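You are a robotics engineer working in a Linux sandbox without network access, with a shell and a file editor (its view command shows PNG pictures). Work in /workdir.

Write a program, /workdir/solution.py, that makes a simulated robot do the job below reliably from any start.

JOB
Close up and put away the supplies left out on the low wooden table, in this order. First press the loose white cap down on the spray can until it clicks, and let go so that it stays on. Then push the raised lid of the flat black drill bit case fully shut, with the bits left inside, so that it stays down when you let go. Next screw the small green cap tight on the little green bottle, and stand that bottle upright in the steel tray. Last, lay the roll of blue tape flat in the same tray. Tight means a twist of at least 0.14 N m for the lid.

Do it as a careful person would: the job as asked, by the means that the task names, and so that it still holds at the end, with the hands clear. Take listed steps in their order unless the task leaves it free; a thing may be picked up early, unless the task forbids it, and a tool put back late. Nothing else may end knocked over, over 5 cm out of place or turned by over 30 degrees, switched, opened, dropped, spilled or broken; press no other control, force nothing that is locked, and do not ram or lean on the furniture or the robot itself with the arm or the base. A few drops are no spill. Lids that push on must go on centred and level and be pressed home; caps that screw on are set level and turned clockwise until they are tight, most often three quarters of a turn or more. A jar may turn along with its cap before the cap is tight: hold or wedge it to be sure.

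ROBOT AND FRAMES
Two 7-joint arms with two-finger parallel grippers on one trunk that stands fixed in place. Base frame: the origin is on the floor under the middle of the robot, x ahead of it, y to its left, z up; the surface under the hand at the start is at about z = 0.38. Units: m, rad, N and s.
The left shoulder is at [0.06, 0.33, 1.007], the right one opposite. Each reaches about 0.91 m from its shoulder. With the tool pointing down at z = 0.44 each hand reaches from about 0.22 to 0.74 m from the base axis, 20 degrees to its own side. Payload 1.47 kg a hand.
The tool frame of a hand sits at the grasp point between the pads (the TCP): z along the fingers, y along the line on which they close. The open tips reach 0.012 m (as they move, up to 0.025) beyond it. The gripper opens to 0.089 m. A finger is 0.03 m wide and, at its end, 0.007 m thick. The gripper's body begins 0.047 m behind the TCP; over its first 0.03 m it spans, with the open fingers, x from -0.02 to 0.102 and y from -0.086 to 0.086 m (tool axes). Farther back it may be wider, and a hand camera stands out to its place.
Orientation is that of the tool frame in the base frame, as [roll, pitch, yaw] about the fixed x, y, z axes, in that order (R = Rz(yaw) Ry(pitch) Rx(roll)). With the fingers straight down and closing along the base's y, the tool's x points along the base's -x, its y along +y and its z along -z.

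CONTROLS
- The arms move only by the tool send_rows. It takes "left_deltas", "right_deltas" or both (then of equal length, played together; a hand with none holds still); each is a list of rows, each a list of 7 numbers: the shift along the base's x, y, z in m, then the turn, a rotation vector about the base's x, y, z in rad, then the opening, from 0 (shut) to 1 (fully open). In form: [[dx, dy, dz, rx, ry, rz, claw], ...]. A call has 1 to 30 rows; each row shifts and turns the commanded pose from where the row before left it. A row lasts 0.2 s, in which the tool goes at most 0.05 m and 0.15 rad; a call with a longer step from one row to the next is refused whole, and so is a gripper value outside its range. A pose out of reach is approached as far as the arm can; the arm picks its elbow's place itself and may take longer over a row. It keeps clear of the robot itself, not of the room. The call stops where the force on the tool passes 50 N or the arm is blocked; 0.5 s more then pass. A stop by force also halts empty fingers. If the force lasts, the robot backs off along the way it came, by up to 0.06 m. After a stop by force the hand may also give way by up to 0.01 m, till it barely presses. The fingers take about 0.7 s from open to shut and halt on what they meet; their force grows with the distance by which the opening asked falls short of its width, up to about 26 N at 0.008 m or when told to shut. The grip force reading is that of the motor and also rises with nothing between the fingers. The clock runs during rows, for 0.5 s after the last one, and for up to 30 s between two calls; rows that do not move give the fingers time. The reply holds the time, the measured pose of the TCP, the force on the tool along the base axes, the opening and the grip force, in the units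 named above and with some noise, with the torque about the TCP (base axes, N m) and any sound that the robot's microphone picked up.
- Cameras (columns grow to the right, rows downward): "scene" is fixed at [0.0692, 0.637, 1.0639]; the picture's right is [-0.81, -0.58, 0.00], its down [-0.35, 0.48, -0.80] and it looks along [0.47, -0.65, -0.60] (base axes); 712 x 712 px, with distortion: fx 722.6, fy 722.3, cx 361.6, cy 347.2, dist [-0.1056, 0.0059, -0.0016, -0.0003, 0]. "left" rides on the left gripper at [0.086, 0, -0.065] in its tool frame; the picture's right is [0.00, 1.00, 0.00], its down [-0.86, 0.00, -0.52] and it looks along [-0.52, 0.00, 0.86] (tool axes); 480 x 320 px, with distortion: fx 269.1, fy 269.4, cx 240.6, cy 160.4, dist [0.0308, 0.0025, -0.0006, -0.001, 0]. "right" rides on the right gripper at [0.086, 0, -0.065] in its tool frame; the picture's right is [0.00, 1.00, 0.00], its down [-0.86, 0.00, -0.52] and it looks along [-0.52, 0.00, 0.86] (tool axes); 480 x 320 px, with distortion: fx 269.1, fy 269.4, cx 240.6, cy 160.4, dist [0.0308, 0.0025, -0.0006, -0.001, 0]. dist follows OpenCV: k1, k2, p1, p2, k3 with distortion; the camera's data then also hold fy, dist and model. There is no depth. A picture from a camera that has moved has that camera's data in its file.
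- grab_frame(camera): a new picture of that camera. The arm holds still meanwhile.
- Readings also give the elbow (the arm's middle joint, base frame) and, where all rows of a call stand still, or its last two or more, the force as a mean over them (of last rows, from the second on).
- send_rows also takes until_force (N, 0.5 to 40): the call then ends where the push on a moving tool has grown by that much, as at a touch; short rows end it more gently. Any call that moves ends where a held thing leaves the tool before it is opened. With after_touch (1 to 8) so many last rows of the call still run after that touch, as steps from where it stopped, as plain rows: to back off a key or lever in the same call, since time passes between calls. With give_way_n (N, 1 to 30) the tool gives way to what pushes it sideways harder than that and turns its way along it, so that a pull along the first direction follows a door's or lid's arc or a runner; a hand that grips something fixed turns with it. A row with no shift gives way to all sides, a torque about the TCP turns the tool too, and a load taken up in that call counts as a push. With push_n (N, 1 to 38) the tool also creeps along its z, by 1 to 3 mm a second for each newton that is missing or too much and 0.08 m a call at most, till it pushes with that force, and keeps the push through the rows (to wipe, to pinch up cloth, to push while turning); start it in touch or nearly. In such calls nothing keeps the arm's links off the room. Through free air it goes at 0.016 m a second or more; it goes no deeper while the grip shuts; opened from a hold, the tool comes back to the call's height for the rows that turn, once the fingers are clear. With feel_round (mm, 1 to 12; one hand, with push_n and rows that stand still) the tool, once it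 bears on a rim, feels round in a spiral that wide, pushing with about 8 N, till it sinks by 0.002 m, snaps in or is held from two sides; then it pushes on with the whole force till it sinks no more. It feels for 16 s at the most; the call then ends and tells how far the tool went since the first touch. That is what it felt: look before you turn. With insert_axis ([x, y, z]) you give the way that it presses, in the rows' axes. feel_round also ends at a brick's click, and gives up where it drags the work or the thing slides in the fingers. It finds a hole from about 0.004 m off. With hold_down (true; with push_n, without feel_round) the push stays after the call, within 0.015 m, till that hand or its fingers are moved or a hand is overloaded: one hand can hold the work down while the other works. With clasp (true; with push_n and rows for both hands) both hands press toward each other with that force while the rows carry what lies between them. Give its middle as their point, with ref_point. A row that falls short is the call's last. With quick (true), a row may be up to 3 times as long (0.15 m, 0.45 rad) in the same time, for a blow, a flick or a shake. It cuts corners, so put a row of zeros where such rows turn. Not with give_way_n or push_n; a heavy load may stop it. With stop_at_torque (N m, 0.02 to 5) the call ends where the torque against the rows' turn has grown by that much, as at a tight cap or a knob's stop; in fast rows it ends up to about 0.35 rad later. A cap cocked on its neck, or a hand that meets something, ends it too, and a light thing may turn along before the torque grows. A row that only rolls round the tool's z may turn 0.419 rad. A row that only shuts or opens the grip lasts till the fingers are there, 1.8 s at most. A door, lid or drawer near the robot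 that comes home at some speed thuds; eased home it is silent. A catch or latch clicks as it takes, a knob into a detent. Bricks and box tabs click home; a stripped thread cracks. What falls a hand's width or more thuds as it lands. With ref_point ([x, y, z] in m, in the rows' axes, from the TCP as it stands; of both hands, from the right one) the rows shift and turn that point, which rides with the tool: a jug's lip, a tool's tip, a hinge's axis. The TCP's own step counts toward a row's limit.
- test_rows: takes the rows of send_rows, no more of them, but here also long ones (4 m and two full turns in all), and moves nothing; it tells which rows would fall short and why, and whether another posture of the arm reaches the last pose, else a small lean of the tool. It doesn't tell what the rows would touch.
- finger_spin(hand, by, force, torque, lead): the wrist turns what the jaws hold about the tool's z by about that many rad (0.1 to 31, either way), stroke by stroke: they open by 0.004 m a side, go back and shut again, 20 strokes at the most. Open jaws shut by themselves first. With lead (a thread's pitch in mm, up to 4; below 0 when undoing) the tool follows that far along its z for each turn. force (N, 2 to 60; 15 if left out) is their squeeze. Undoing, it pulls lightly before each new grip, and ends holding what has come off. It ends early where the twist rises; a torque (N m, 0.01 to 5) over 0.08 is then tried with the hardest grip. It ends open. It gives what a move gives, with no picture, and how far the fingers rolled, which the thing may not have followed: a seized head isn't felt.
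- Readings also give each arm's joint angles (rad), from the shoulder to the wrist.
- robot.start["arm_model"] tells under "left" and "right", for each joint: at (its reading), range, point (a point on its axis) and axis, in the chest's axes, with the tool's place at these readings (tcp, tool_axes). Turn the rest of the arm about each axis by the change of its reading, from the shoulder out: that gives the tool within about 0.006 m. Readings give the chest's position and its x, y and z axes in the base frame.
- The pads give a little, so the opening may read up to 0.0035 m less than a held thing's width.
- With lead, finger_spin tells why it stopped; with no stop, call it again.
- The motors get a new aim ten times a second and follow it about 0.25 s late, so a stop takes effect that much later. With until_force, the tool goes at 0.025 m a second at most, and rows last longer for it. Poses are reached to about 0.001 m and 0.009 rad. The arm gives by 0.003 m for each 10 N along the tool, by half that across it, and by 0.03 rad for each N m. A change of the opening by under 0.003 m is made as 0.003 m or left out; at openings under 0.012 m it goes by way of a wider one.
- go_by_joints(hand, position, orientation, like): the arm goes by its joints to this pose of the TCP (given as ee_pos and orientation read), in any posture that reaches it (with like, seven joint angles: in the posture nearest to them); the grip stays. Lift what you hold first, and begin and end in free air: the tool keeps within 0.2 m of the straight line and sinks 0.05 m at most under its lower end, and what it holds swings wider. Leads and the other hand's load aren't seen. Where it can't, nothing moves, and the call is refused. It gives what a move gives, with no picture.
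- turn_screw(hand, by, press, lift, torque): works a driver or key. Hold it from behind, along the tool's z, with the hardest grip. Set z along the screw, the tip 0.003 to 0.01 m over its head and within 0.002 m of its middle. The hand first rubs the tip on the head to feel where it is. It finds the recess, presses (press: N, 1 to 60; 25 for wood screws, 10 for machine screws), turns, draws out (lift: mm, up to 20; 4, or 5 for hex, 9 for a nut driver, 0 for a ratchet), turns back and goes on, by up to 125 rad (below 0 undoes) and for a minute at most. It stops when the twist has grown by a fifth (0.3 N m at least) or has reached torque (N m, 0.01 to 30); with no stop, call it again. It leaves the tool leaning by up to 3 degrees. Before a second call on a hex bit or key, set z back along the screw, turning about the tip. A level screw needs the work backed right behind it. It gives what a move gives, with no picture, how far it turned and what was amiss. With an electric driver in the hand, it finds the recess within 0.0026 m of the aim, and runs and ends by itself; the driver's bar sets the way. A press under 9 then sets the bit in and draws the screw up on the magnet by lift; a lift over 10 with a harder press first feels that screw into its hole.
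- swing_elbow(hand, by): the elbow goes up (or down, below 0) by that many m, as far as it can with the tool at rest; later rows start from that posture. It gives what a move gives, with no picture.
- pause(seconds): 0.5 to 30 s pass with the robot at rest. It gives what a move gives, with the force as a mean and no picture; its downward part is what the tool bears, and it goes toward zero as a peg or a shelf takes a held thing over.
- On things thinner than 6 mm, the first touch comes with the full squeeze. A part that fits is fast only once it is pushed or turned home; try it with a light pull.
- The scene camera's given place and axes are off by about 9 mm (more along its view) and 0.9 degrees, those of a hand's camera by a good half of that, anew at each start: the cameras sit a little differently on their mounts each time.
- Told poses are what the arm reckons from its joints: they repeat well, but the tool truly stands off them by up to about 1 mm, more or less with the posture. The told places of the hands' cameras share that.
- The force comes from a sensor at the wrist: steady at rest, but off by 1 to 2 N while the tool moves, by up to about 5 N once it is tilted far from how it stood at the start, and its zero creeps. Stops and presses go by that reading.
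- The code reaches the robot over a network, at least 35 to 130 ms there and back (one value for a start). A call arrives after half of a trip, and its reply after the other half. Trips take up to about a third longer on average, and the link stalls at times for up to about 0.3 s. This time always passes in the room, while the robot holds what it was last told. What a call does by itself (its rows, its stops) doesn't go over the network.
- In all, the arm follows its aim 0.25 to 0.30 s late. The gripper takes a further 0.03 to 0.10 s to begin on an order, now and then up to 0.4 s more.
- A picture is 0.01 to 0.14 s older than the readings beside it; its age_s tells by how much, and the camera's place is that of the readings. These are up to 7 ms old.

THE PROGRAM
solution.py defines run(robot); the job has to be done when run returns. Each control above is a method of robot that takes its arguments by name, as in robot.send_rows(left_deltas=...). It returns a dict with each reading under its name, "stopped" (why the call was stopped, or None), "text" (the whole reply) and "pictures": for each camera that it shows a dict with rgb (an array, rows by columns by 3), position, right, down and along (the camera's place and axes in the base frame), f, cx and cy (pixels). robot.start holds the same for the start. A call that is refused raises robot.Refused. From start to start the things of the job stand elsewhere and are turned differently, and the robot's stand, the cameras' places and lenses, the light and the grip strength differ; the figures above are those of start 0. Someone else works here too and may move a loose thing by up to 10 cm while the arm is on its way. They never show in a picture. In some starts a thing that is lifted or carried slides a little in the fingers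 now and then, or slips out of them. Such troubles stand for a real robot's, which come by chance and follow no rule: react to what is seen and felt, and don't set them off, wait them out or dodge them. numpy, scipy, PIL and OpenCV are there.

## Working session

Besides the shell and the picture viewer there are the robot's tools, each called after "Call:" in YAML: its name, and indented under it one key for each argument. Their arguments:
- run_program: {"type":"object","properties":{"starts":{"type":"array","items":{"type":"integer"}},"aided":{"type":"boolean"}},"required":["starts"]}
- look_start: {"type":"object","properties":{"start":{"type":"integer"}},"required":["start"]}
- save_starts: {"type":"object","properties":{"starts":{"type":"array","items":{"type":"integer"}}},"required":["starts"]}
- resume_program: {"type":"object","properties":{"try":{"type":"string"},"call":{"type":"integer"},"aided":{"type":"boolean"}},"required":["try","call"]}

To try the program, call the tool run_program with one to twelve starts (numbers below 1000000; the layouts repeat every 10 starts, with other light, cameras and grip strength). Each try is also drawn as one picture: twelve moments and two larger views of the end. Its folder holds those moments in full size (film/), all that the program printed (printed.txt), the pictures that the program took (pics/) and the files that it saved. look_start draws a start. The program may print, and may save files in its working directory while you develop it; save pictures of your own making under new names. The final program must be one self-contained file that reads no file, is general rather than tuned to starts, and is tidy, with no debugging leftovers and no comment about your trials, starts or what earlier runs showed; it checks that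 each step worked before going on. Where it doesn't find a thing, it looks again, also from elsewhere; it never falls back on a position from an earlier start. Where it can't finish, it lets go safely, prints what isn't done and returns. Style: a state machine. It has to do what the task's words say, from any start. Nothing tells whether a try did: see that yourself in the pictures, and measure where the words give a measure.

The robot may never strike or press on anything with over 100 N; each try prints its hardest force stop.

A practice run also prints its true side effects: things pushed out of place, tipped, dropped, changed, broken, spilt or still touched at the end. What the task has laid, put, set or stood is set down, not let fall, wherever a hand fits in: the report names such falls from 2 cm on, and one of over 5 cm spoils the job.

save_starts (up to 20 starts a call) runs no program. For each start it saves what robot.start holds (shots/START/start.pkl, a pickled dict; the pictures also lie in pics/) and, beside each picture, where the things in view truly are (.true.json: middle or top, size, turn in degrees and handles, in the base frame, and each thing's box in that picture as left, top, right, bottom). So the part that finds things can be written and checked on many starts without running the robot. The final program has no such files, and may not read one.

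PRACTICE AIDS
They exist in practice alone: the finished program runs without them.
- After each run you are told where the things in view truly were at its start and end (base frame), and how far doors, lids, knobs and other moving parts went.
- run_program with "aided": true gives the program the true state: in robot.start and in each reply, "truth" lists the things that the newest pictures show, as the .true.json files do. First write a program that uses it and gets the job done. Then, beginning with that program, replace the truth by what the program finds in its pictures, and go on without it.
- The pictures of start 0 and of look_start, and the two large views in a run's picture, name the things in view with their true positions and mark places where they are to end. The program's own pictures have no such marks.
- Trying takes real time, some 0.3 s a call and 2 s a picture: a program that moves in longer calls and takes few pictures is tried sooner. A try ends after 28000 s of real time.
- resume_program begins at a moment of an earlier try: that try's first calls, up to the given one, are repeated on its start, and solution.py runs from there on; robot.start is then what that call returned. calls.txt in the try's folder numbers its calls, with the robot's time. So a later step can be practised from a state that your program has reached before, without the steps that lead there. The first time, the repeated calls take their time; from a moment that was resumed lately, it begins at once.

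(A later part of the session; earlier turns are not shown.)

View /workdir/runs/041_start109/film.png

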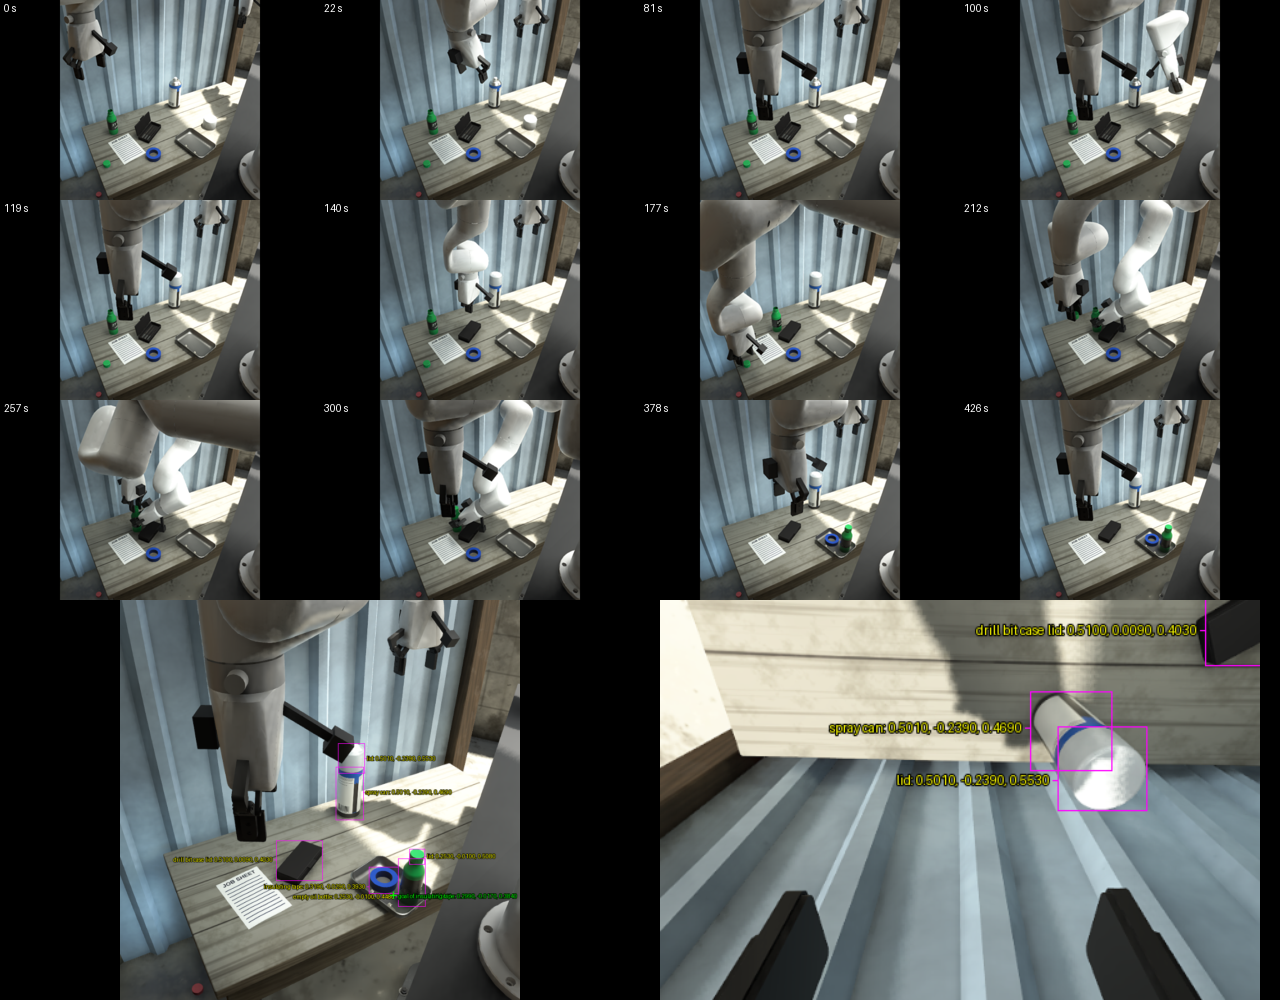

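```bash
cd /workdir/dev; cat parts/a_head.py parts/b_vision.py
```

```text
"""Closes up the supplies on the low table and puts them away, as a state machine.

A hand's pose is [x, y, z, yaw, tilt]: yaw is the heading that points away from the hand's
camera, and tilt swings the fingers from straight down toward that heading. The fingers
always close along a level line, so a thing that is held stays upright at any yaw.
"""
import collections
import enum
import itertools
from dataclasses import dataclass, field, replace

import cv2
import numpy as np
from scipy.spatial.transform import Rotation

TABLE, TABLE_DEPTH, WALL_GAP = 0.38, 0.43, 0.01
UP = np.array([0.0, 0.0, 1.0])
FULL = 0.0888
SHOULDER = {'left': np.array([0.06, 0.33, 1.007]), 'right': np.array([0.06, -0.33, 1.007])}
OUTWARD = {'left': 1.0, 'right': -1.0}

CAN, WHITE_CAP, CASE = 'spray can', 'white cap', 'drill bit case'
BOTTLE, GREEN_CAP, TAPE, TRAY = 'bottle', 'green cap', 'tape', 'tray'
RADIUS = {CAN: 0.033, WHITE_CAP: 0.033, BOTTLE: 0.022, GREEN_CAP: 0.014, TAPE: 0.031}
HEIGHT = {CAN: 0.179, WHITE_CAP: 0.051, BOTTLE: 0.128, GREEN_CAP: 0.016, TAPE: 0.019}
CAP_SEAT = {CAN: 0.147, BOTTLE: 0.118}
NECK, COLLAR, BOTTLE_SHOULDER = 0.011, 0.1105, 0.105
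# The height on a thing's axis at which the pads take it, and how far past the TCP that point lies.
GRASP = {WHITE_CAP: (0.038, 0.0), BOTTLE: (0.115, 0.018), GREEN_CAP: (0.0105, 0.018), TAPE: (0.011, 0.014)}
CASE_SIZE = (0.028, 0.06, 0.02)
TRAY_FLOOR, TRAY_RIM = (0.071, 0.046, 0.004), (0.08, 0.055, 0.025)


class Setback(Exception):
    """A step did not work out; the job goes on from a fresh look."""


class NoWay(Setback):
    """No arm can get to where it is needed."""


@dataclass
class Thing:
    """Where a thing is: the middle of its foot, its turn, and the way its own top points."""
    name: str
    at: np.ndarray
    yaw: float = 0.0
    axis: np.ndarray = field(default_factory=UP.copy)
    lid: float = 0.0
    closed: bool = False
    squeeze: float = 1.0


def unit(v):
    return v / (np.linalg.norm(v, axis=-1, keepdims=True) + 1e-12)


def wrap(angle):
    return (angle + np.pi) % (2 * np.pi) - np.pi


def heading(yaw):
    return np.stack([np.cos(yaw), np.sin(yaw), np.zeros_like(yaw)], -1)


def turned(yaw):
    return Rotation.from_euler('z', yaw).as_matrix()


def apart(a, b):
    return np.linalg.norm(np.asarray(a)[..., :2] - np.asarray(b)[..., :2], axis=-1)


def grid(*values):
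    return np.array(list(itertools.product(*values)), float)


def pose_of(point, yaw, tilt):
    yaw, tilt, _ = np.broadcast_arrays(yaw, tilt, np.asarray(point)[..., 0])
    return np.concatenate([np.broadcast_to(point, yaw.shape + (3,)), yaw[..., None], tilt[..., None]], -1)


def moved(pose, shift=(0, 0, 0), up=0.0, yaw=0.0, tilt=0.0):
    return pose + pose_of(np.asarray(shift) + up * UP, yaw, tilt)


def tool_axes(pose):
    ahead, tilt = heading(pose[..., 3]), pose[..., 4, None]
    x = -np.cos(tilt) * ahead - np.sin(tilt) * UP
    z = np.sin(tilt) * ahead - np.cos(tilt) * UP
    return np.stack([x, np.cross(z, x), z], -1)


def drawn_back(pose, distance):
    return moved(pose, -distance * tool_axes(pose)[..., 2])


def tip_length(width):
    """How far the fingertips reach past the TCP at this opening."""
    return np.sqrt(0.055 ** 2 - (width / 2 - 0.0089) ** 2) - 0.030


# ---------------------------------------------------------------- sight

# What a fit has to score where the thing was last seen. Elsewhere it needs STRANGE more;
# a thing that has been missed though it stayed put is hard to make out, and needs FAINT less.
LEAST_SCORE = {TRAY: 0.42, CAN: 0.27, BOTTLE: 0.36, CASE: 0.44, TAPE: 0.48, GREEN_CAP: 0.42, WHITE_CAP: 0.3}
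STRANGE, FAINT = 0.07, 0.1
BODY_OF = {WHITE_CAP: CAN, GREEN_CAP: BOTTLE}
LID_ANGLES = (0.0, 0.25, 0.6, 1.0, 1.4, 1.75, 2.05)
SLIDING = np.diag([0.01, 0.01, 0, 0, 0, 0.1])[[0, 1, 5]]


def states_of(thing):
    """The thing open and closed, as far as it can be either."""
    if thing.name == CASE:
        return [replace(thing, lid=lid, closed=lid == 0) for lid in LID_ANGLES]
    return [replace(thing, closed=closed) for closed in ((False, True) if thing.name in CAP_SEAT else (False,))]


def held_as_seen(view, pivot, resting):
    """The load of a view as it truly lies, or None.

    While it rests on the table its height is known. Once it is lifted it slides up or down
    between the pads far more easily than forth or back, and only the bottle is long enough to swing.
    """
    held, matcher = view.load, Matcher([view], [], held=True)
    ahead, across, _ = turned(held.yaw).T
    long = held.name == BOTTLE
    spread = [0.002, 0.002, 0.0] if resting else [0.0015 if long else 0.0002, 0.0005, 0.004]
    freedom = np.vstack([np.pad(np.diag(spread) @ [ahead, across, UP], ((0, 0), (0, 3))),
                         0.02 * (long and not resting) * np.append(np.cross(across, held.at - pivot), across)])
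    slides = grid(np.arange(-0.008, 0.0081, 0.002), [0.0] if resting else np.arange(-0.02, 0.0141, 0.002)) @ [ahead, UP]

    def doubt(slide):
        return (10 if long or resting else 30) * np.abs(slide @ ahead) + 2 * np.abs(slide @ UP)

    likely = np.argsort(doubt(slides) - matcher.scores(held, slides, COARSE, 80))[:5]
    fits = [matcher.refined(replace(held, at=held.at + slide), freedom) for slide in [0.0, *slides[likely]]]
    best = max(fits, key=lambda fit: matcher.score(fit) - doubt(fit.at - held.at))
    best.score = matcher.score(best)  #DEV
    return best if matcher.score(best) > 0.2 else None


class Sight:
    """Takes pictures with the hands' cameras and keeps what the room knows up to date."""

    def __init__(self, robot, room):
        self.robot, self.room, self.things = robot, room, room.things
        self.mounts = {side: np.zeros(6) for side in SHOULDER}
        self.missed, self.faint = set(), set()

    def look(self, arm, resting=False):
        """A new view from this hand. If it holds something, that is measured again too."""
        reply = self.robot.grab_frame(camera=arm.side)
        fingers = finger_corners(arm.pose[:3], arm.axes, arm.read('opening'))
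        view = View(reply['pictures'][arm.side], self.mounts[arm.side], fingers, arm.load and arm.load.held(arm))
        record(self, arm, reply)  #DEV
        if arm.load:
            self.inspect_load(arm, view, resting)
        return view

    def find_wall(self, views):
        self.room.wall = wall_line(views)
        if not self.room.wall:
            raise Setback('the back edge of the table is not to be seen')

    def places(self, middle, reach, step):
        """Points of the table top round a middle."""
        offsets = np.arange(-(reach // step), reach // step + 1) * step
        places = grid(middle[0] + offsets, middle[1] + offsets, [TABLE])
        depth = self.room.wall[1] - places @ heading(self.room.wall[0])
        return places[(apart(places, middle) < reach) & (depth > 0) & (depth < TABLE_DEPTH + 0.02) & (places[:, 0] > 0.18)]

    def locate(self, name, views, middle, reach, was=None):
        """The best fit of a thing within reach of a place, and by how much it scores over the least.

        With `was`, the thing is taken to be turned much like that.
        """
        matcher = Matcher(views, [thing for thing in self.things.values() if thing.name not in (name, TRAY)])
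        distance = min(view.eye[2] for view in views) - TABLE - HEIGHT.get(name, 0) / 2
        step = (0.017 if name in (CASE, TRAY) else 0.014) * max(distance, 0.08)
        yaws = {TRAY: np.arange(20) * np.pi / 20, CASE: np.arange(24) * np.pi / 12}.get(name, [0.0])
        if was and len(yaws) > 1:
            yaws = was.yaw + np.array([-0.1, 0.0, 0.1])
        states = states_of(Thing(name, np.zeros(3)))[::5 if name == CASE else 1]
        places = self.places(middle, reach, step)
        if name != TRAY and TRAY in self.things:
            places = places[self.room.free_radius(places, [name, TRAY]) > 0]
            places[:, 2] += TRAY_FLOOR[2] * self.room.over_tray(places)
        guesses = matcher.guesses([replace(state, yaw=yaw) for state in states for yaw in yaws], places, step, 3 if was else 6)
        guesses += [was] if was else []
        if not guesses:
            return None, -1.0
        freedom = SLIDING[:3 if len(yaws) > 1 else 2]
        best = max((matcher.refined(guess, freedom) for guess in guesses), key=matcher.score)
        flips = (0.0, np.pi) if name == CASE else (0.0,)
        fits = [matcher.refined(replace(state, yaw=wrap(state.yaw + flip)), freedom) for flip in flips for state in states_of(best)]
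        best = max(fits, key=matcher.evidence)
        report(self, views, best, [matcher.score(best)] + [matcher.evidence(fit) / (abs(matcher.evidence(best)) + 1) for fit in fits if len(fits) > 1], reach)  #DEV
        return best, matcher.score(best) - LEAST_SCORE[name] + (FAINT * (name in self.faint) if was else -STRANGE)

    def note(self, thing):
        """Keeps where a thing is. The tray, alike either way round, keeps the nearer turn; a cap lying about is not on."""
        if thing.name == TRAY and TRAY in self.things:
            thing.yaw = self.things[TRAY].yaw + wrap(2 * (thing.yaw - self.things[TRAY].yaw)) / 2
        self.things[thing.name] = thing
        for cap, body in BODY_OF.items():
            if cap in self.things and body in self.things:
                self.things[body].closed = False

    def accept(self, name, thing, margin):
        """Keeps a new fit of a known thing if it is good enough. Returns whether it was."""
        if margin < 0:
            self.missed.add(name)
            return False
        if name in self.missed and apart(thing.at, self.things[name].at) < 0.004:
            self.faint.add(name)
        self.missed.discard(name)
        self.note(thing)
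        return True

    def confirm(self, name, view, within=0.006):
        """Whether a thing is still where it was, give or take a little; its place is made more exact."""
        was = self.things[name]
        thing, margin = self.locate(name, [view], was.at, within + 0.002, was)
        return apart(thing.at, was.at) < within and self.accept(name, replace(was, at=thing.at, yaw=thing.yaw), margin)

    def find(self, name, views, anywhere=False, expected=False):
        """Looks for a thing where it was and then all round there. Returns whether it was found.

        A thing is expected where the hand has just left it; there a faint likeness will do.
        """
        was = self.things[name]
        thing, margin = self.locate(name, views, was.at, 0.012, was)
        fits = [(thing, margin + FAINT * expected)]
        if anywhere or margin < STRANGE + FAINT * (name in self.faint):
            fits.append(self.locate(name, views, was.at, 0.15))
        return self.accept(name, *max(fits, key=lambda fit: fit[1]))

    def survey(self, views):
        """Finds everything on the table anew. A cap that is nowhere else has to be seen on its can or bottle."""
        first = not self.room.footprints
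        if first:
            calibrate(views, self.room.wall)
            self.room.wall = wall_line(views) or self.room.wall
        for name in set(self.things) - {TRAY}:
            del self.things[name]
        missing = []
        for name in LEAST_SCORE:
            body = self.things.get(BODY_OF.get(name))
            thing, margin = self.locate(name, views, (0.45, 0.0), 0.65)
            if margin > (0.15 if body and body.closed else 0.0):
                self.note(thing)
            elif not (body and body.closed):
                missing.append(name)
        if missing:
            raise Setback(f'the {missing[0]} is not to be seen')
        if first:
            self.room.footprints = [thing.at for thing in self.things.values()]
            self.room.bolts = self.bolts(views)

    def bolts(self, views):
        """Stretches along a long wall of the tray (both ends, in its frame) where small parts break up the straight edges."""
        tray, along = self.things[TRAY], np.arange(-0.048, 0.0481, 0.002)
        local = np.array([[grid(along, [side * y], [0.012]) for y in (0.042, 0.024)] for side in (-1, 1)])
        rough, seen = 0.0, 1e-6
        for view in views:
            pixels = view.project(tray.at + local @ turned(tray.yaw).T)
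            grey, clear = sample(view.tints, pixels)[..., 0], sample(view.clear, pixels).min(-1, keepdims=True)
            rough, seen = rough + clear * np.tanh(np.abs(np.gradient(grey, axis=-1)) / 0.1), seen + clear
        excess = cv2.blur(-np.diff(rough / seen, axis=1)[:, 0], (7, 1))
        side = np.clip(excess, 0, None).sum(1).argmax()
        found = np.pad(excess[side] > max(0.5 * excess.max(), 0.1), 1)
        print('    bolts', np.clip(excess, 0, None).sum(1), local[side, 0, np.flatnonzero(np.diff(found)).reshape(-1, 2) - [0, 1], 0].tolist())  #DEV
        return local[side, 0, np.flatnonzero(np.diff(found)).reshape(-1, 2) - [0, 1]]

    def inspect_load(self, arm, view, resting):
        """Measures how the load lies in the hand."""
        held = held_as_seen(view, arm.pose[:3], resting)
        report_load(self, arm, view, held)  #DEV
        if held:
            arm.load.foot = (held.at - arm.pose[:3]) @ arm.axes
            if abs((held.axis - view.load.axis) @ heading(held.yaw)) > 0.035:
                arm.load.level = arm.pose[4] + np.arcsin(held.axis @ heading(held.yaw))
            view.load = held
```

```bash
cd /workdir/dev; cat parts/c_motion.py
```

```text
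# ---------------------------------------------------------------- room and reach

def hand_spheres(width):
    """The hand as spheres [x, y, z, radius] in its tool frame."""
    tip, pad = tip_length(width), width / 2
    half = [(x, pad + 0.0035, tip - z, 0.004) for x in (-0.011, 0, 0.011) for z in (0.004, 0.013, 0.022)]
    half += [(x, pad + 0.007, tip - z, 0.008) for x in (-0.007, 0.007) for z in (0.034, 0.047)]
    knuckle = 0.043 + 0.35 * width
    half += [(0, (pad + knuckle) / 2, tip - 0.056, 0.014), (0, knuckle, tip - 0.064, 0.015),
             (0, 0.036, -0.068, 0.023), (0, 0.022, -0.098, 0.036), (-0.039, 0.005, -0.093, 0.019)]
    middle = [(0, 0, -0.069, 0.023), (-0.039, 0, -0.108, 0.021), (0.095, 0, -0.078, 0.028),
              (0.06, 0, -0.105, 0.014)] + [(0, 0, -z, 0.048) for z in (0.14, 0.18, 0.22, 0.26)]
    half = np.array(half)
    return np.concatenate([half, half * [1, -1, 1, 1], middle])


def wrist_centre(side, poses):
    along = tool_axes(poses)[..., 2]
    on_axis = poses[..., :3] - 0.247 * along
    inward = SHOULDER[side] - on_axis
    return on_axis + 0.076 * unit(inward - along * np.sum(inward * along, -1, keepdims=True))


def spheres_at(side, poses, width, load=None):
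    """Middles and radii of the spheres that make up hand, load and wrist in these poses."""
    hand = np.concatenate([hand_spheres(width), load.spheres()]) if load else hand_spheres(width)
    wrist = wrist_centre(side, poses)
    bulge = wrist + 0.05 * heading(bearing(side, wrist) + OUTWARD[side] * np.pi / 2)
    points = poses[..., None, :3] + hand[:, :3] @ np.swapaxes(tool_axes(poses), -1, -2)
    return np.concatenate([points, np.stack([wrist, bulge], -2)], -2), np.append(hand[:, 3], [0.055, 0.05])


def bearing(side, points):
    """The heading from a shoulder to these points."""
    way = np.asarray(points)[..., :3] - SHOULDER[side]
    return np.arctan2(way[..., 1], way[..., 0])


def raised(side, x, y, tilt=0.0):
    """Poses high over the table, with the hand's camera turned toward the robot's middle."""
    point = np.stack(np.broadcast_arrays(x, y, 0.76 if tilt else 0.78), -1)
    return pose_of(point, bearing(side, point) + OUTWARD[side] * 0.55, tilt)


def reach_cost(side, poses):
    """Grows as the arm nears its full stretch; infinite beyond it or beyond the wrist's turn."""
    spare = 0.642 - np.linalg.norm(wrist_centre(side, poses) - SHOULDER[side], axis=-1)
    twist = OUTWARD[side] * (poses[..., 3] - bearing(side, poses))
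    cost = 0.012 / (np.clip(spare, 0, 0.07) + 0.006) + 0.8 * np.clip(-twist, 0, None)
    return np.where((spare > 0) & (twist > -0.65) & (twist < 6.0), cost, np.inf)


@dataclass
class Block:
    """An upright box with rounded corners; with a wall thickness, only its sides."""
    middle: np.ndarray
    half: tuple
    yaw: float = 0.0
    corner: float = 0.0
    wall: float = 0.0

    def distance(self, points):
        q = np.abs((points - self.middle) @ turned(self.yaw)) - self.half
        x, y, z = q[..., 0] + self.corner, q[..., 1] + self.corner, q[..., 2]
        side = np.hypot(np.maximum(x, 0), np.maximum(y, 0)) + np.minimum(np.maximum(x, y), 0) - self.corner
        if self.wall:
            side = np.abs(side + self.wall / 2) - self.wall / 2
        return np.hypot(np.maximum(side, 0), np.maximum(z, 0)) + np.minimum(np.maximum(side, z), 0)


def post(at, radius, height):
    return Block(at + UP * height / 2, (radius, radius, height / 2), corner=radius)


def blocks_of(thing):
    name, at = thing.name, thing.at
    if name == TRAY:
        x, y, z = TRAY_RIM
        return [Block(at + UP * z / 2, (x, y, z / 2), thing.yaw, 0.02, x - TRAY_FLOOR[0])]
    if name == CASE:
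        x, y, z = CASE_SIZE
        swing = -np.cos(thing.lid) * heading(thing.yaw) + np.sin(thing.lid) * UP
        hinge = at + x * heading(thing.yaw) + z * UP
        lid = [Block(hinge + swing * part, (0.007, y, 0.007), thing.yaw) for part in (0.015, 0.035, 0.055)]
        return [Block(at + UP * 0.013, (x, y, 0.013), thing.yaw)] + (lid if thing.lid > 0.2 else [])
    if name == BOTTLE:
        return [post(at, RADIUS[name], 0.095), post(at, RADIUS[GREEN_CAP], 0.134 if thing.closed else HEIGHT[name])]
    return [post(at, RADIUS[name], CAP_SEAT[CAN] + HEIGHT[WHITE_CAP] if thing.closed else HEIGHT[name])]


@dataclass
class Load:
    """A thing in a hand: the middle of its foot in the tool frame, and the tilt that keeps it upright."""
    name: str
    width: float
    foot: np.ndarray
    level: float
    closed: bool = False

    @property
    def release(self):
        """The opening that lets it go. The bottle, which a touch would tip, gets all the room."""
        return FULL if self.name == BOTTLE else 2 * RADIUS[self.name] + 0.007

    def held(self, arm):
        """The thing as that arm now holds it."""
        axis = arm.axes @ tool_axes(pose_of(UP, 0.0, self.level))[2]
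        squeeze = self.width / (2 * RADIUS[WHITE_CAP]) if self.name == WHITE_CAP else 1.0
        return Thing(self.name, arm.pose[:3] + arm.axes @ self.foot, arm.pose[3], axis, closed=self.closed, squeeze=squeeze)

    def spheres(self):
        rim = (RADIUS[self.name] - 0.003) * heading(np.arange(12) * np.pi / 6)
        levels = np.linspace(0.003, min(HEIGHT[self.name], 0.09) - 0.003, 3)
        points = np.concatenate([rim + UP * level for level in levels] + [[UP * levels[0]]])
        points = self.foot + points @ tool_axes(pose_of(UP, 0.0, self.level))
        return np.column_stack([points, np.full(len(points), 0.003)])

    def pose_at(self, point, yaw):
        """The hand's pose in which the thing stands upright on this point."""
        pose = pose_of(point, yaw, self.level)
        return moved(pose, -tool_axes(pose) @ self.foot)


def grasp_of(name, tilt, closed=False):
    """How a thing comes to lie in a hand that takes it from above with this tilt."""
    (height, depth), width, floor, corner = GRASP[name], 2 * RADIUS[name], 0.0, 0.015
    if name == BOTTLE:
        # On the closed bottle the fingertips go well past the cap's lower rim, where they could catch.
        width, floor, corner = (2 * RADIUS[GREEN_CAP], BOTTLE_SHOULDER, 0.008) if closed else (2 * NECK, COLLAR, 0.008)
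    height = max(height, floor + 0.003 + (tip_length(width) - depth) * np.cos(tilt) + corner * abs(np.sin(tilt)))
    return Load(name, width, depth * UP - height * tool_axes(pose_of(UP, 0.0, tilt))[2], tilt, closed)


class Room:
    """What is known to stand where, and how far a hand would keep from it."""

    def __init__(self):
        self.things = {}
        self.wall = None
        self.bolts = []
        self.footprints = []
        self.parking = {}

    def blocks(self, skip=()):
        found = [Block(np.array([0.0, 0.0, 0.71]), (0.15, 0.46, 0.03))]
        if self.wall:
            yaw, offset = self.wall
            found.append(Block(heading(yaw) * (offset + 0.5), (0.5, 3.0, 3.0), yaw))
        for name, thing in self.things.items():
            if name not in skip:
                found += blocks_of(thing)
        if TRAY in self.things:
            tray = self.things[TRAY]
            found += [Block(tray.at + turned(tray.yaw) @ (a + b) / 2, (apart(a, b) / 2 + 0.007, 0.01, 0.008), tray.yaw, 0.006)
                      for a, b in self.bolts]
        return found

    def gaps(self, side, poses, width, skip=(), load=None, more=()):
        """For each pose, the gap that hand, wrist and load leave to each block."""
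        points, radii = spheres_at(side, poses, width, load)
        skip = (*skip, load.name) if load else skip
        return np.stack([(block.distance(points) - radii).min(-1) for block in [*self.blocks(skip), *more]], -1)

    def parked(self, *skip):
        """The room that parked hands take up."""
        return [post(pose[:3] - 0.025 * heading(pose[3]) - 0.17 * UP, 0.095, 0.5)
                for side, pose in self.parking.items() if side not in skip]

    def cost(self, side, paths, width, skip=(), load=None):
        """How cramped each path (an array of poses) is; infinite where it cannot be taken."""
        cost = reach_cost(side, paths).max(-1)
        able = np.isfinite(cost)
        gaps = self.gaps(side, paths[able], width, skip, load, self.parked(side, *skip)).min(-2)
        cramp = 0.02 / (np.clip(gaps, 0, 0.06) + 0.002) - 0.02 / 0.062
        cost[able] += np.where(gaps > 0.0005, cramp, np.inf).sum(-1)
        return cost

    def spots(self, spacing):
        """Places that are surely on the table: things have stood farther out, both along the wall and across."""
        axes = turned(self.wall[0])
        corners = np.array(self.footprints) @ axes
        low, high = corners.min(0), corners.max(0)
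        return grid(np.arange(low[0], high[0], spacing), np.arange(low[1], high[1], spacing), [TABLE]) @ axes.T

    def free_radius(self, places, skip=()):
        """How far the nearest thing is from each place on the table."""
        blocks = [Block(b.middle, b.half, b.yaw, b.corner) for b in self.blocks(skip)]
        return np.min([block.distance(places + UP * 0.01) for block in blocks], 0)

    def over_tray(self, places, margin=0.0):
        tray = self.things[TRAY]
        return (np.abs((places - tray.at) @ turned(tray.yaw))[..., :2] < np.subtract(TRAY_FLOOR[:2], margin)).all(-1)

    def in_tray(self, name):
        return bool(self.over_tray(self.things[name].at, RADIUS[name] - 0.006))


def sampled(path, spacing=0.02):
    """Poses all along the straight legs of a path."""
    poses = [path[0]]
    for a, b in zip(path, path[1:]):
        steps = int(max(np.linalg.norm((b - a)[:3]), 0.12 * np.abs(b - a)[3:].max()) / spacing) + 1
        poses += list(np.linspace(a, b, steps + 1)[1:])
    return np.array(poses)


# ---------------------------------------------------------------- arms

LINK_RADIUS = 0.052


class Link:
    """The robot, with its latest readings."""

    def __init__(self, robot):
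        self.robot = robot
        self.reply = robot.start

    def call(self, control, **arguments):
        try:
            self.reply = getattr(self.robot, control)(**arguments)
        except self.robot.Refused as refusal:
            raise Setback(f'{control} was refused: {refusal}') from refusal
        trace(self, control, arguments)  #DEV
        return self.reply

    @property
    def snapped(self):
        """Whether the last call was heard to snap something home."""
        return any(word in self.reply['text'] for word in ('snap', 'click'))

    def fits(self, rows):
        """Whether the arms could follow these rows (by side) from where they are."""
        length = max(map(len, rows.values()))
        deltas = {f'{side}_deltas': own + [[0.0] * 6 + own[-1][6:]] * (length - len(own)) for side, own in rows.items()}
        try:
            text = self.robot.test_rows(**deltas)['text']
        except self.robot.Refused as refusal:
            print('      test refused', refusal)  #DEV
            return False
        if 'fall short' in text: print('      test:', text[:170].replace('\n', ' | '))  #DEV
        return 'fall short' not in text


def link_gap(own, others):
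    return np.linalg.norm(own[..., None, :] - others, axis=-1).min((-1, -2)) - 2 * LINK_RADIUS


class Chain:
    """An arm's joints. Like the robot, it follows a path with the least motion of the joints."""

    def __init__(self, side, model, chest):
        self.side = side
        self.rest, self.limits = np.array(model['at']), np.array(model['range']).T
        self.points, self.axes = np.add(model['point'], chest), unit(np.array(model['axis']))
        self.tcp, self.tool = np.add(model['tcp'], chest), np.array(model['tool_axes']).T

    def forward(self, joints):
        """The TCP, the tool's axes, and a point on each joint's axis with its direction."""
        turn, shift, points, axes = np.eye(3), np.zeros(3), [], []
        turns = Rotation.from_rotvec((joints - self.rest)[:, None] * self.axes).as_matrix()
        for point, axis, own in zip(self.points, self.axes, turns):
            points.append(turn @ point + shift)
            axes.append(turn @ axis)
            shift, turn = shift + turn @ (point - own @ point), turn @ own
        return turn @ self.tcp + shift, turn @ self.tool, np.array(points), np.array(axes)

    def links(self, joints):
        """Middles of the spheres that make up the arm; its elbow and its wrist bulge outward."""
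        tcp, tool, points, axes = self.forward(joints)
        line = np.linspace(points[4] - axes[4] * ((points[4] - points[3]) @ axes[4]), points[4], 5)
        bulges = np.concatenate([np.outer([0.07, 0.06, 0.06, 0.04], axes[3]), np.outer([0.035, 0.06], axes[5])])
        outer = np.concatenate([points[3:4], line]) + OUTWARD[self.side] * bulges
        return np.concatenate([points[2:4], line, outer, tcp - np.outer([0.247, 0.17], tool[:, 2])])

    def swung(self, joints, pose, third):
        """The joints at the same pose with the elbow swung round till the third joint reads so."""
        joints = joints.copy()
        for value in np.repeat(np.linspace(joints[2], third, 5), 4):
            joints[2] = value
            joints += np.clip(self.step(joints, pose, np.arange(7) != 2), -0.3, 0.3)
        return joints

    def straight(self, pose):
        """The joints at a raised pose with the elbow up and the wrist unwound."""
        out, ahead = OUTWARD[self.side], bearing(self.side, pose)
        return self.swung(np.array([-out * ahead - 0.3, 0.3, 0.5, 2.4, -0.1, 0.7, out * (pose[3] - ahead) - 3.0]), pose, 0.5)

    def slanted(self, pose, third):
        """The right arm's joints at a pose that points well forward, with the wrist turned over."""
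        return self.swung(np.array([bearing(self.side, pose) + 0.3, 0.8, third, 2.2, -2.3, 0.5, 0.0]), pose, third)

    def margins(self, joints):
        return np.minimum(joints - self.limits[0], self.limits[1] - joints)

    def step(self, joints, pose, free=np.ones(7)):
        """The least change of the free joints that brings the tool toward a pose."""
        tcp, tool, points, axes = self.forward(joints)
        error = np.append(pose[:3] - tcp, 0.3 * Rotation.from_matrix(tool_axes(pose) @ tool.T).as_rotvec())
        jacobian = free[:, None] * np.hstack([np.cross(axes, tcp - points), 0.3 * axes])
        return jacobian @ np.linalg.solve(jacobian.T @ jacobian + 1e-4 * np.eye(6), error)

    def follow(self, joints, poses, margin):
        """The joints at each pose of a path; None if one of them comes too near its end."""
        needed, trail = np.minimum(margin, self.margins(joints) - 0.02), [joints]
        for pose in poses:
            trail.append(trail[-1] + self.step(trail[-1], pose))
            if (self.margins(trail[-1]) < needed).any() or np.abs(trail[-1] - trail[-2]).max() > 0.6:
                return None
        return np.array(trail)


class Arm:
    """One arm. Rows count from the pose last commanded, so that pose is kept as `aim`."""

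    def __init__(self, link, side):
        self.link, self.side = link, side
        self.width = FULL
        self.load = None
        self.aim, self.aim_axes = np.zeros(5), None
        self.chain = Chain(side, link.reply['arm_model'][side], link.reply['chest position'])
        self.aim_at_reading()
        self.start = self.pose
        self.home = raised(side, 0.42, OUTWARD[side] * 0.16, -0.2)

    def read(self, name):
        return np.array(self.link.reply[f'{self.side}_{name}'], float)

    @property
    def axes(self):
        return Rotation.from_euler('xyz', self.read('orientation')).as_matrix()

    @property
    def joints(self):
        return self.read('joint angles')

    @property
    def pose(self):
        axes = self.axes
        yaw = self.aim[3] + wrap(np.arctan2(-axes[0, 1], axes[1, 1]) - self.aim[3])
        return pose_of(self.read('ee_pos'), yaw, np.arctan2(axes[:, 2] @ heading(yaw), -axes[2, 2]))

    @property
    def span(self):
        """The opening that the fingers have, or are about to have."""
        return self.load.width if self.load else self.width

    @property
    def foot(self):
        """Where the middle of the load's foot is."""
        return self.load.held(self).at

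    def aim_at_reading(self):
        self.aim, self.aim_axes = self.pose, self.axes

    def gap_to(self, other, poses):
        """How far this hand would be from the other hand in each of these poses."""
        points, radii = spheres_at(self.side, poses, self.span, self.load)
        others, other_radii = (part[:-2] for part in spheres_at(other.side, other.pose, other.read('opening')))
        return (np.linalg.norm(points[..., None, :] - others, axis=-1) - radii[:, None] - other_radii).min((-1, -2))

    def trail(self, joints, path, room, margin=0.08, gap=0.015):
        """The joints and links along a path, if the joints have room and the links keep clear of everything."""
        trail = self.chain.follow(joints, sampled(path, 0.01), margin)
        if trail is None:
            return None, None
        links = np.array([self.chain.links(joints) for joints in trail[::3]])
        gaps = np.array([block.distance(links[:, :-2]).min(-1) - LINK_RADIUS for block in room.blocks()])
        return (trail, links) if (gaps.min(1) > np.minimum(gap, gaps[:, 0] - 0.003)).all() else (None, None)

    def gap_by_joints(self, joints, room):
        """How near arm and hand come to anything while the joints go straight between these and those at home."""
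        trail, hand = np.linspace(self.chain.straight(self.home), joints, 12), hand_spheres(FULL)
        points = np.array([np.concatenate([tcp + hand[:, :3] @ tool.T, self.chain.links(step)])
                           for step, (tcp, tool, _, _) in zip(trail, map(self.chain.forward, trail))])
        radii = np.pad(hand[:, 3], (0, points.shape[1] - len(hand)), constant_values=LINK_RADIUS)
        return min((block.distance(points) - radii).min() for block in room.blocks() + room.parked(self.side))

    def take_up(self, pose, joints):
        """Takes up a pose in free air, in the posture that these joints give."""
        if np.abs(joints - self.joints).max() > 0.2:
            print('    take up', self.joints, joints)  #DEV
            self.link.call('go_by_joints', hand=self.side, position=pose[:3].tolist(), like=joints.tolist(),
                           orientation=Rotation.from_matrix(tool_axes(pose)).as_euler('xyz').tolist())
            self.aim = pose
            self.aim_at_reading()
            if self.link.reply['stopped']:
                raise Setback(f'the {self.side} arm did not get through: {self.link.reply["stopped"]}')
        self.go(pose)

    def straighten(self):
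        self.take_up(self.home, self.chain.straight(self.home))

    def swing(self, third):
        pose = self.aim
        for value in np.linspace(self.joints[2], third, 3)[1:]:
            self.take_up(pose, self.chain.swung(self.joints, pose, value))

    def steps(self, path, step, turn):
        """A path cut into one pose for each row."""
        poses = [self.aim]
        for goal in path:
            change = goal - poses[-1]
            count = int(max(np.linalg.norm(change[:3]) / step, np.hypot(*change[3:]) / turn)) + 1
            poses += list(np.linspace(poses[-1], goal, count + 1)[1:])
        return np.array(poses[1:])

    def rows(self, poses):
        shifts = np.diff(poses[:, :3], axis=0, prepend=[self.aim[:3]])
        axes = np.concatenate([[self.aim_axes], tool_axes(poses)])
        spins = Rotation.from_matrix(axes[1:] @ np.swapaxes(axes[:-1], 1, 2)).as_rotvec()
        return np.column_stack([shifts, spins, np.full(len(poses), self.width / FULL)]).tolist()

    def trial_rows(self, path):
        return self.rows(self.steps(path, 0.3, 1.2))

    def send(self, poses, **options):
        """Plays one row for each pose. Returns whether one of the options' stops ended them early."""
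        for first in range(0, len(poses), 24):
            part = poses[first:first + 24]
            reply = self.link.call('send_rows', **{f'{self.side}_deltas': self.rows(part)}, **options)
            fell_short = 'out of reach' in reply['text']
            if reply['stopped'] and "row's line" in reply['stopped']:
                line = sampled([self.aim, *part], 0.0002)
                self.aim = line[np.argmin(np.linalg.norm(line[:, :3] - self.read('ee_pos'), axis=1))]
                self.aim_axes = tool_axes(self.aim)
            elif reply['stopped'] or fell_short:
                self.aim_at_reading()
            else:
                self.aim, self.aim_axes = part[-1], tool_axes(part[-1])
            if self.load and self.read('opening') < 0.6 * self.load.width:
                name, self.load = self.load.name, None
                raise Setback(f'the {name} slipped from the fingers')
            if fell_short or reply['stopped'] and (not options or 'blocked' in reply['stopped']):
                raise Setback(f'the {self.side} arm did not get through: {reply["stopped"] or "out of reach"}')
            if reply['stopped']:
                return True
        return False

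    def go(self, *path):
        """Moves along the legs of a path, coming to rest at each corner."""
        for goal in path:
            if np.abs(goal - self.aim).max() > 0.0002:
                self.send(self.steps([goal], 0.025 if self.load else 0.04, 0.115))

    def settle(self, goal):
        """Goes to a pose in free air and makes up for what the arm is off by."""
        self.go(goal)
        if np.linalg.norm((goal - self.pose)[:3]) > 0.0015:
            self.aim = self.aim + 0.7 * (self.pose - self.aim) * [1, 1, 1, 0, 0]
            self.go(goal)

    def feel(self, *path, force=3.5):
        """Moves slowly along a path. Returns whether something was touched on the way."""
        return self.send(self.steps(path, 0.005, 0.1), until_force=force)

    def nudge(self, up=0.0, yaw=0.0, rows=1, **options):
        """Changes the commanded pose, whatever holds the tool back from it."""
        return self.send(np.linspace(self.aim, moved(self.aim, up=up, yaw=yaw), rows + 1)[1:], **options)

    def grip(self, width):
        self.load, self.width = None, float(min(width, FULL))
        self.nudge()
        return float(self.read('opening'))
```

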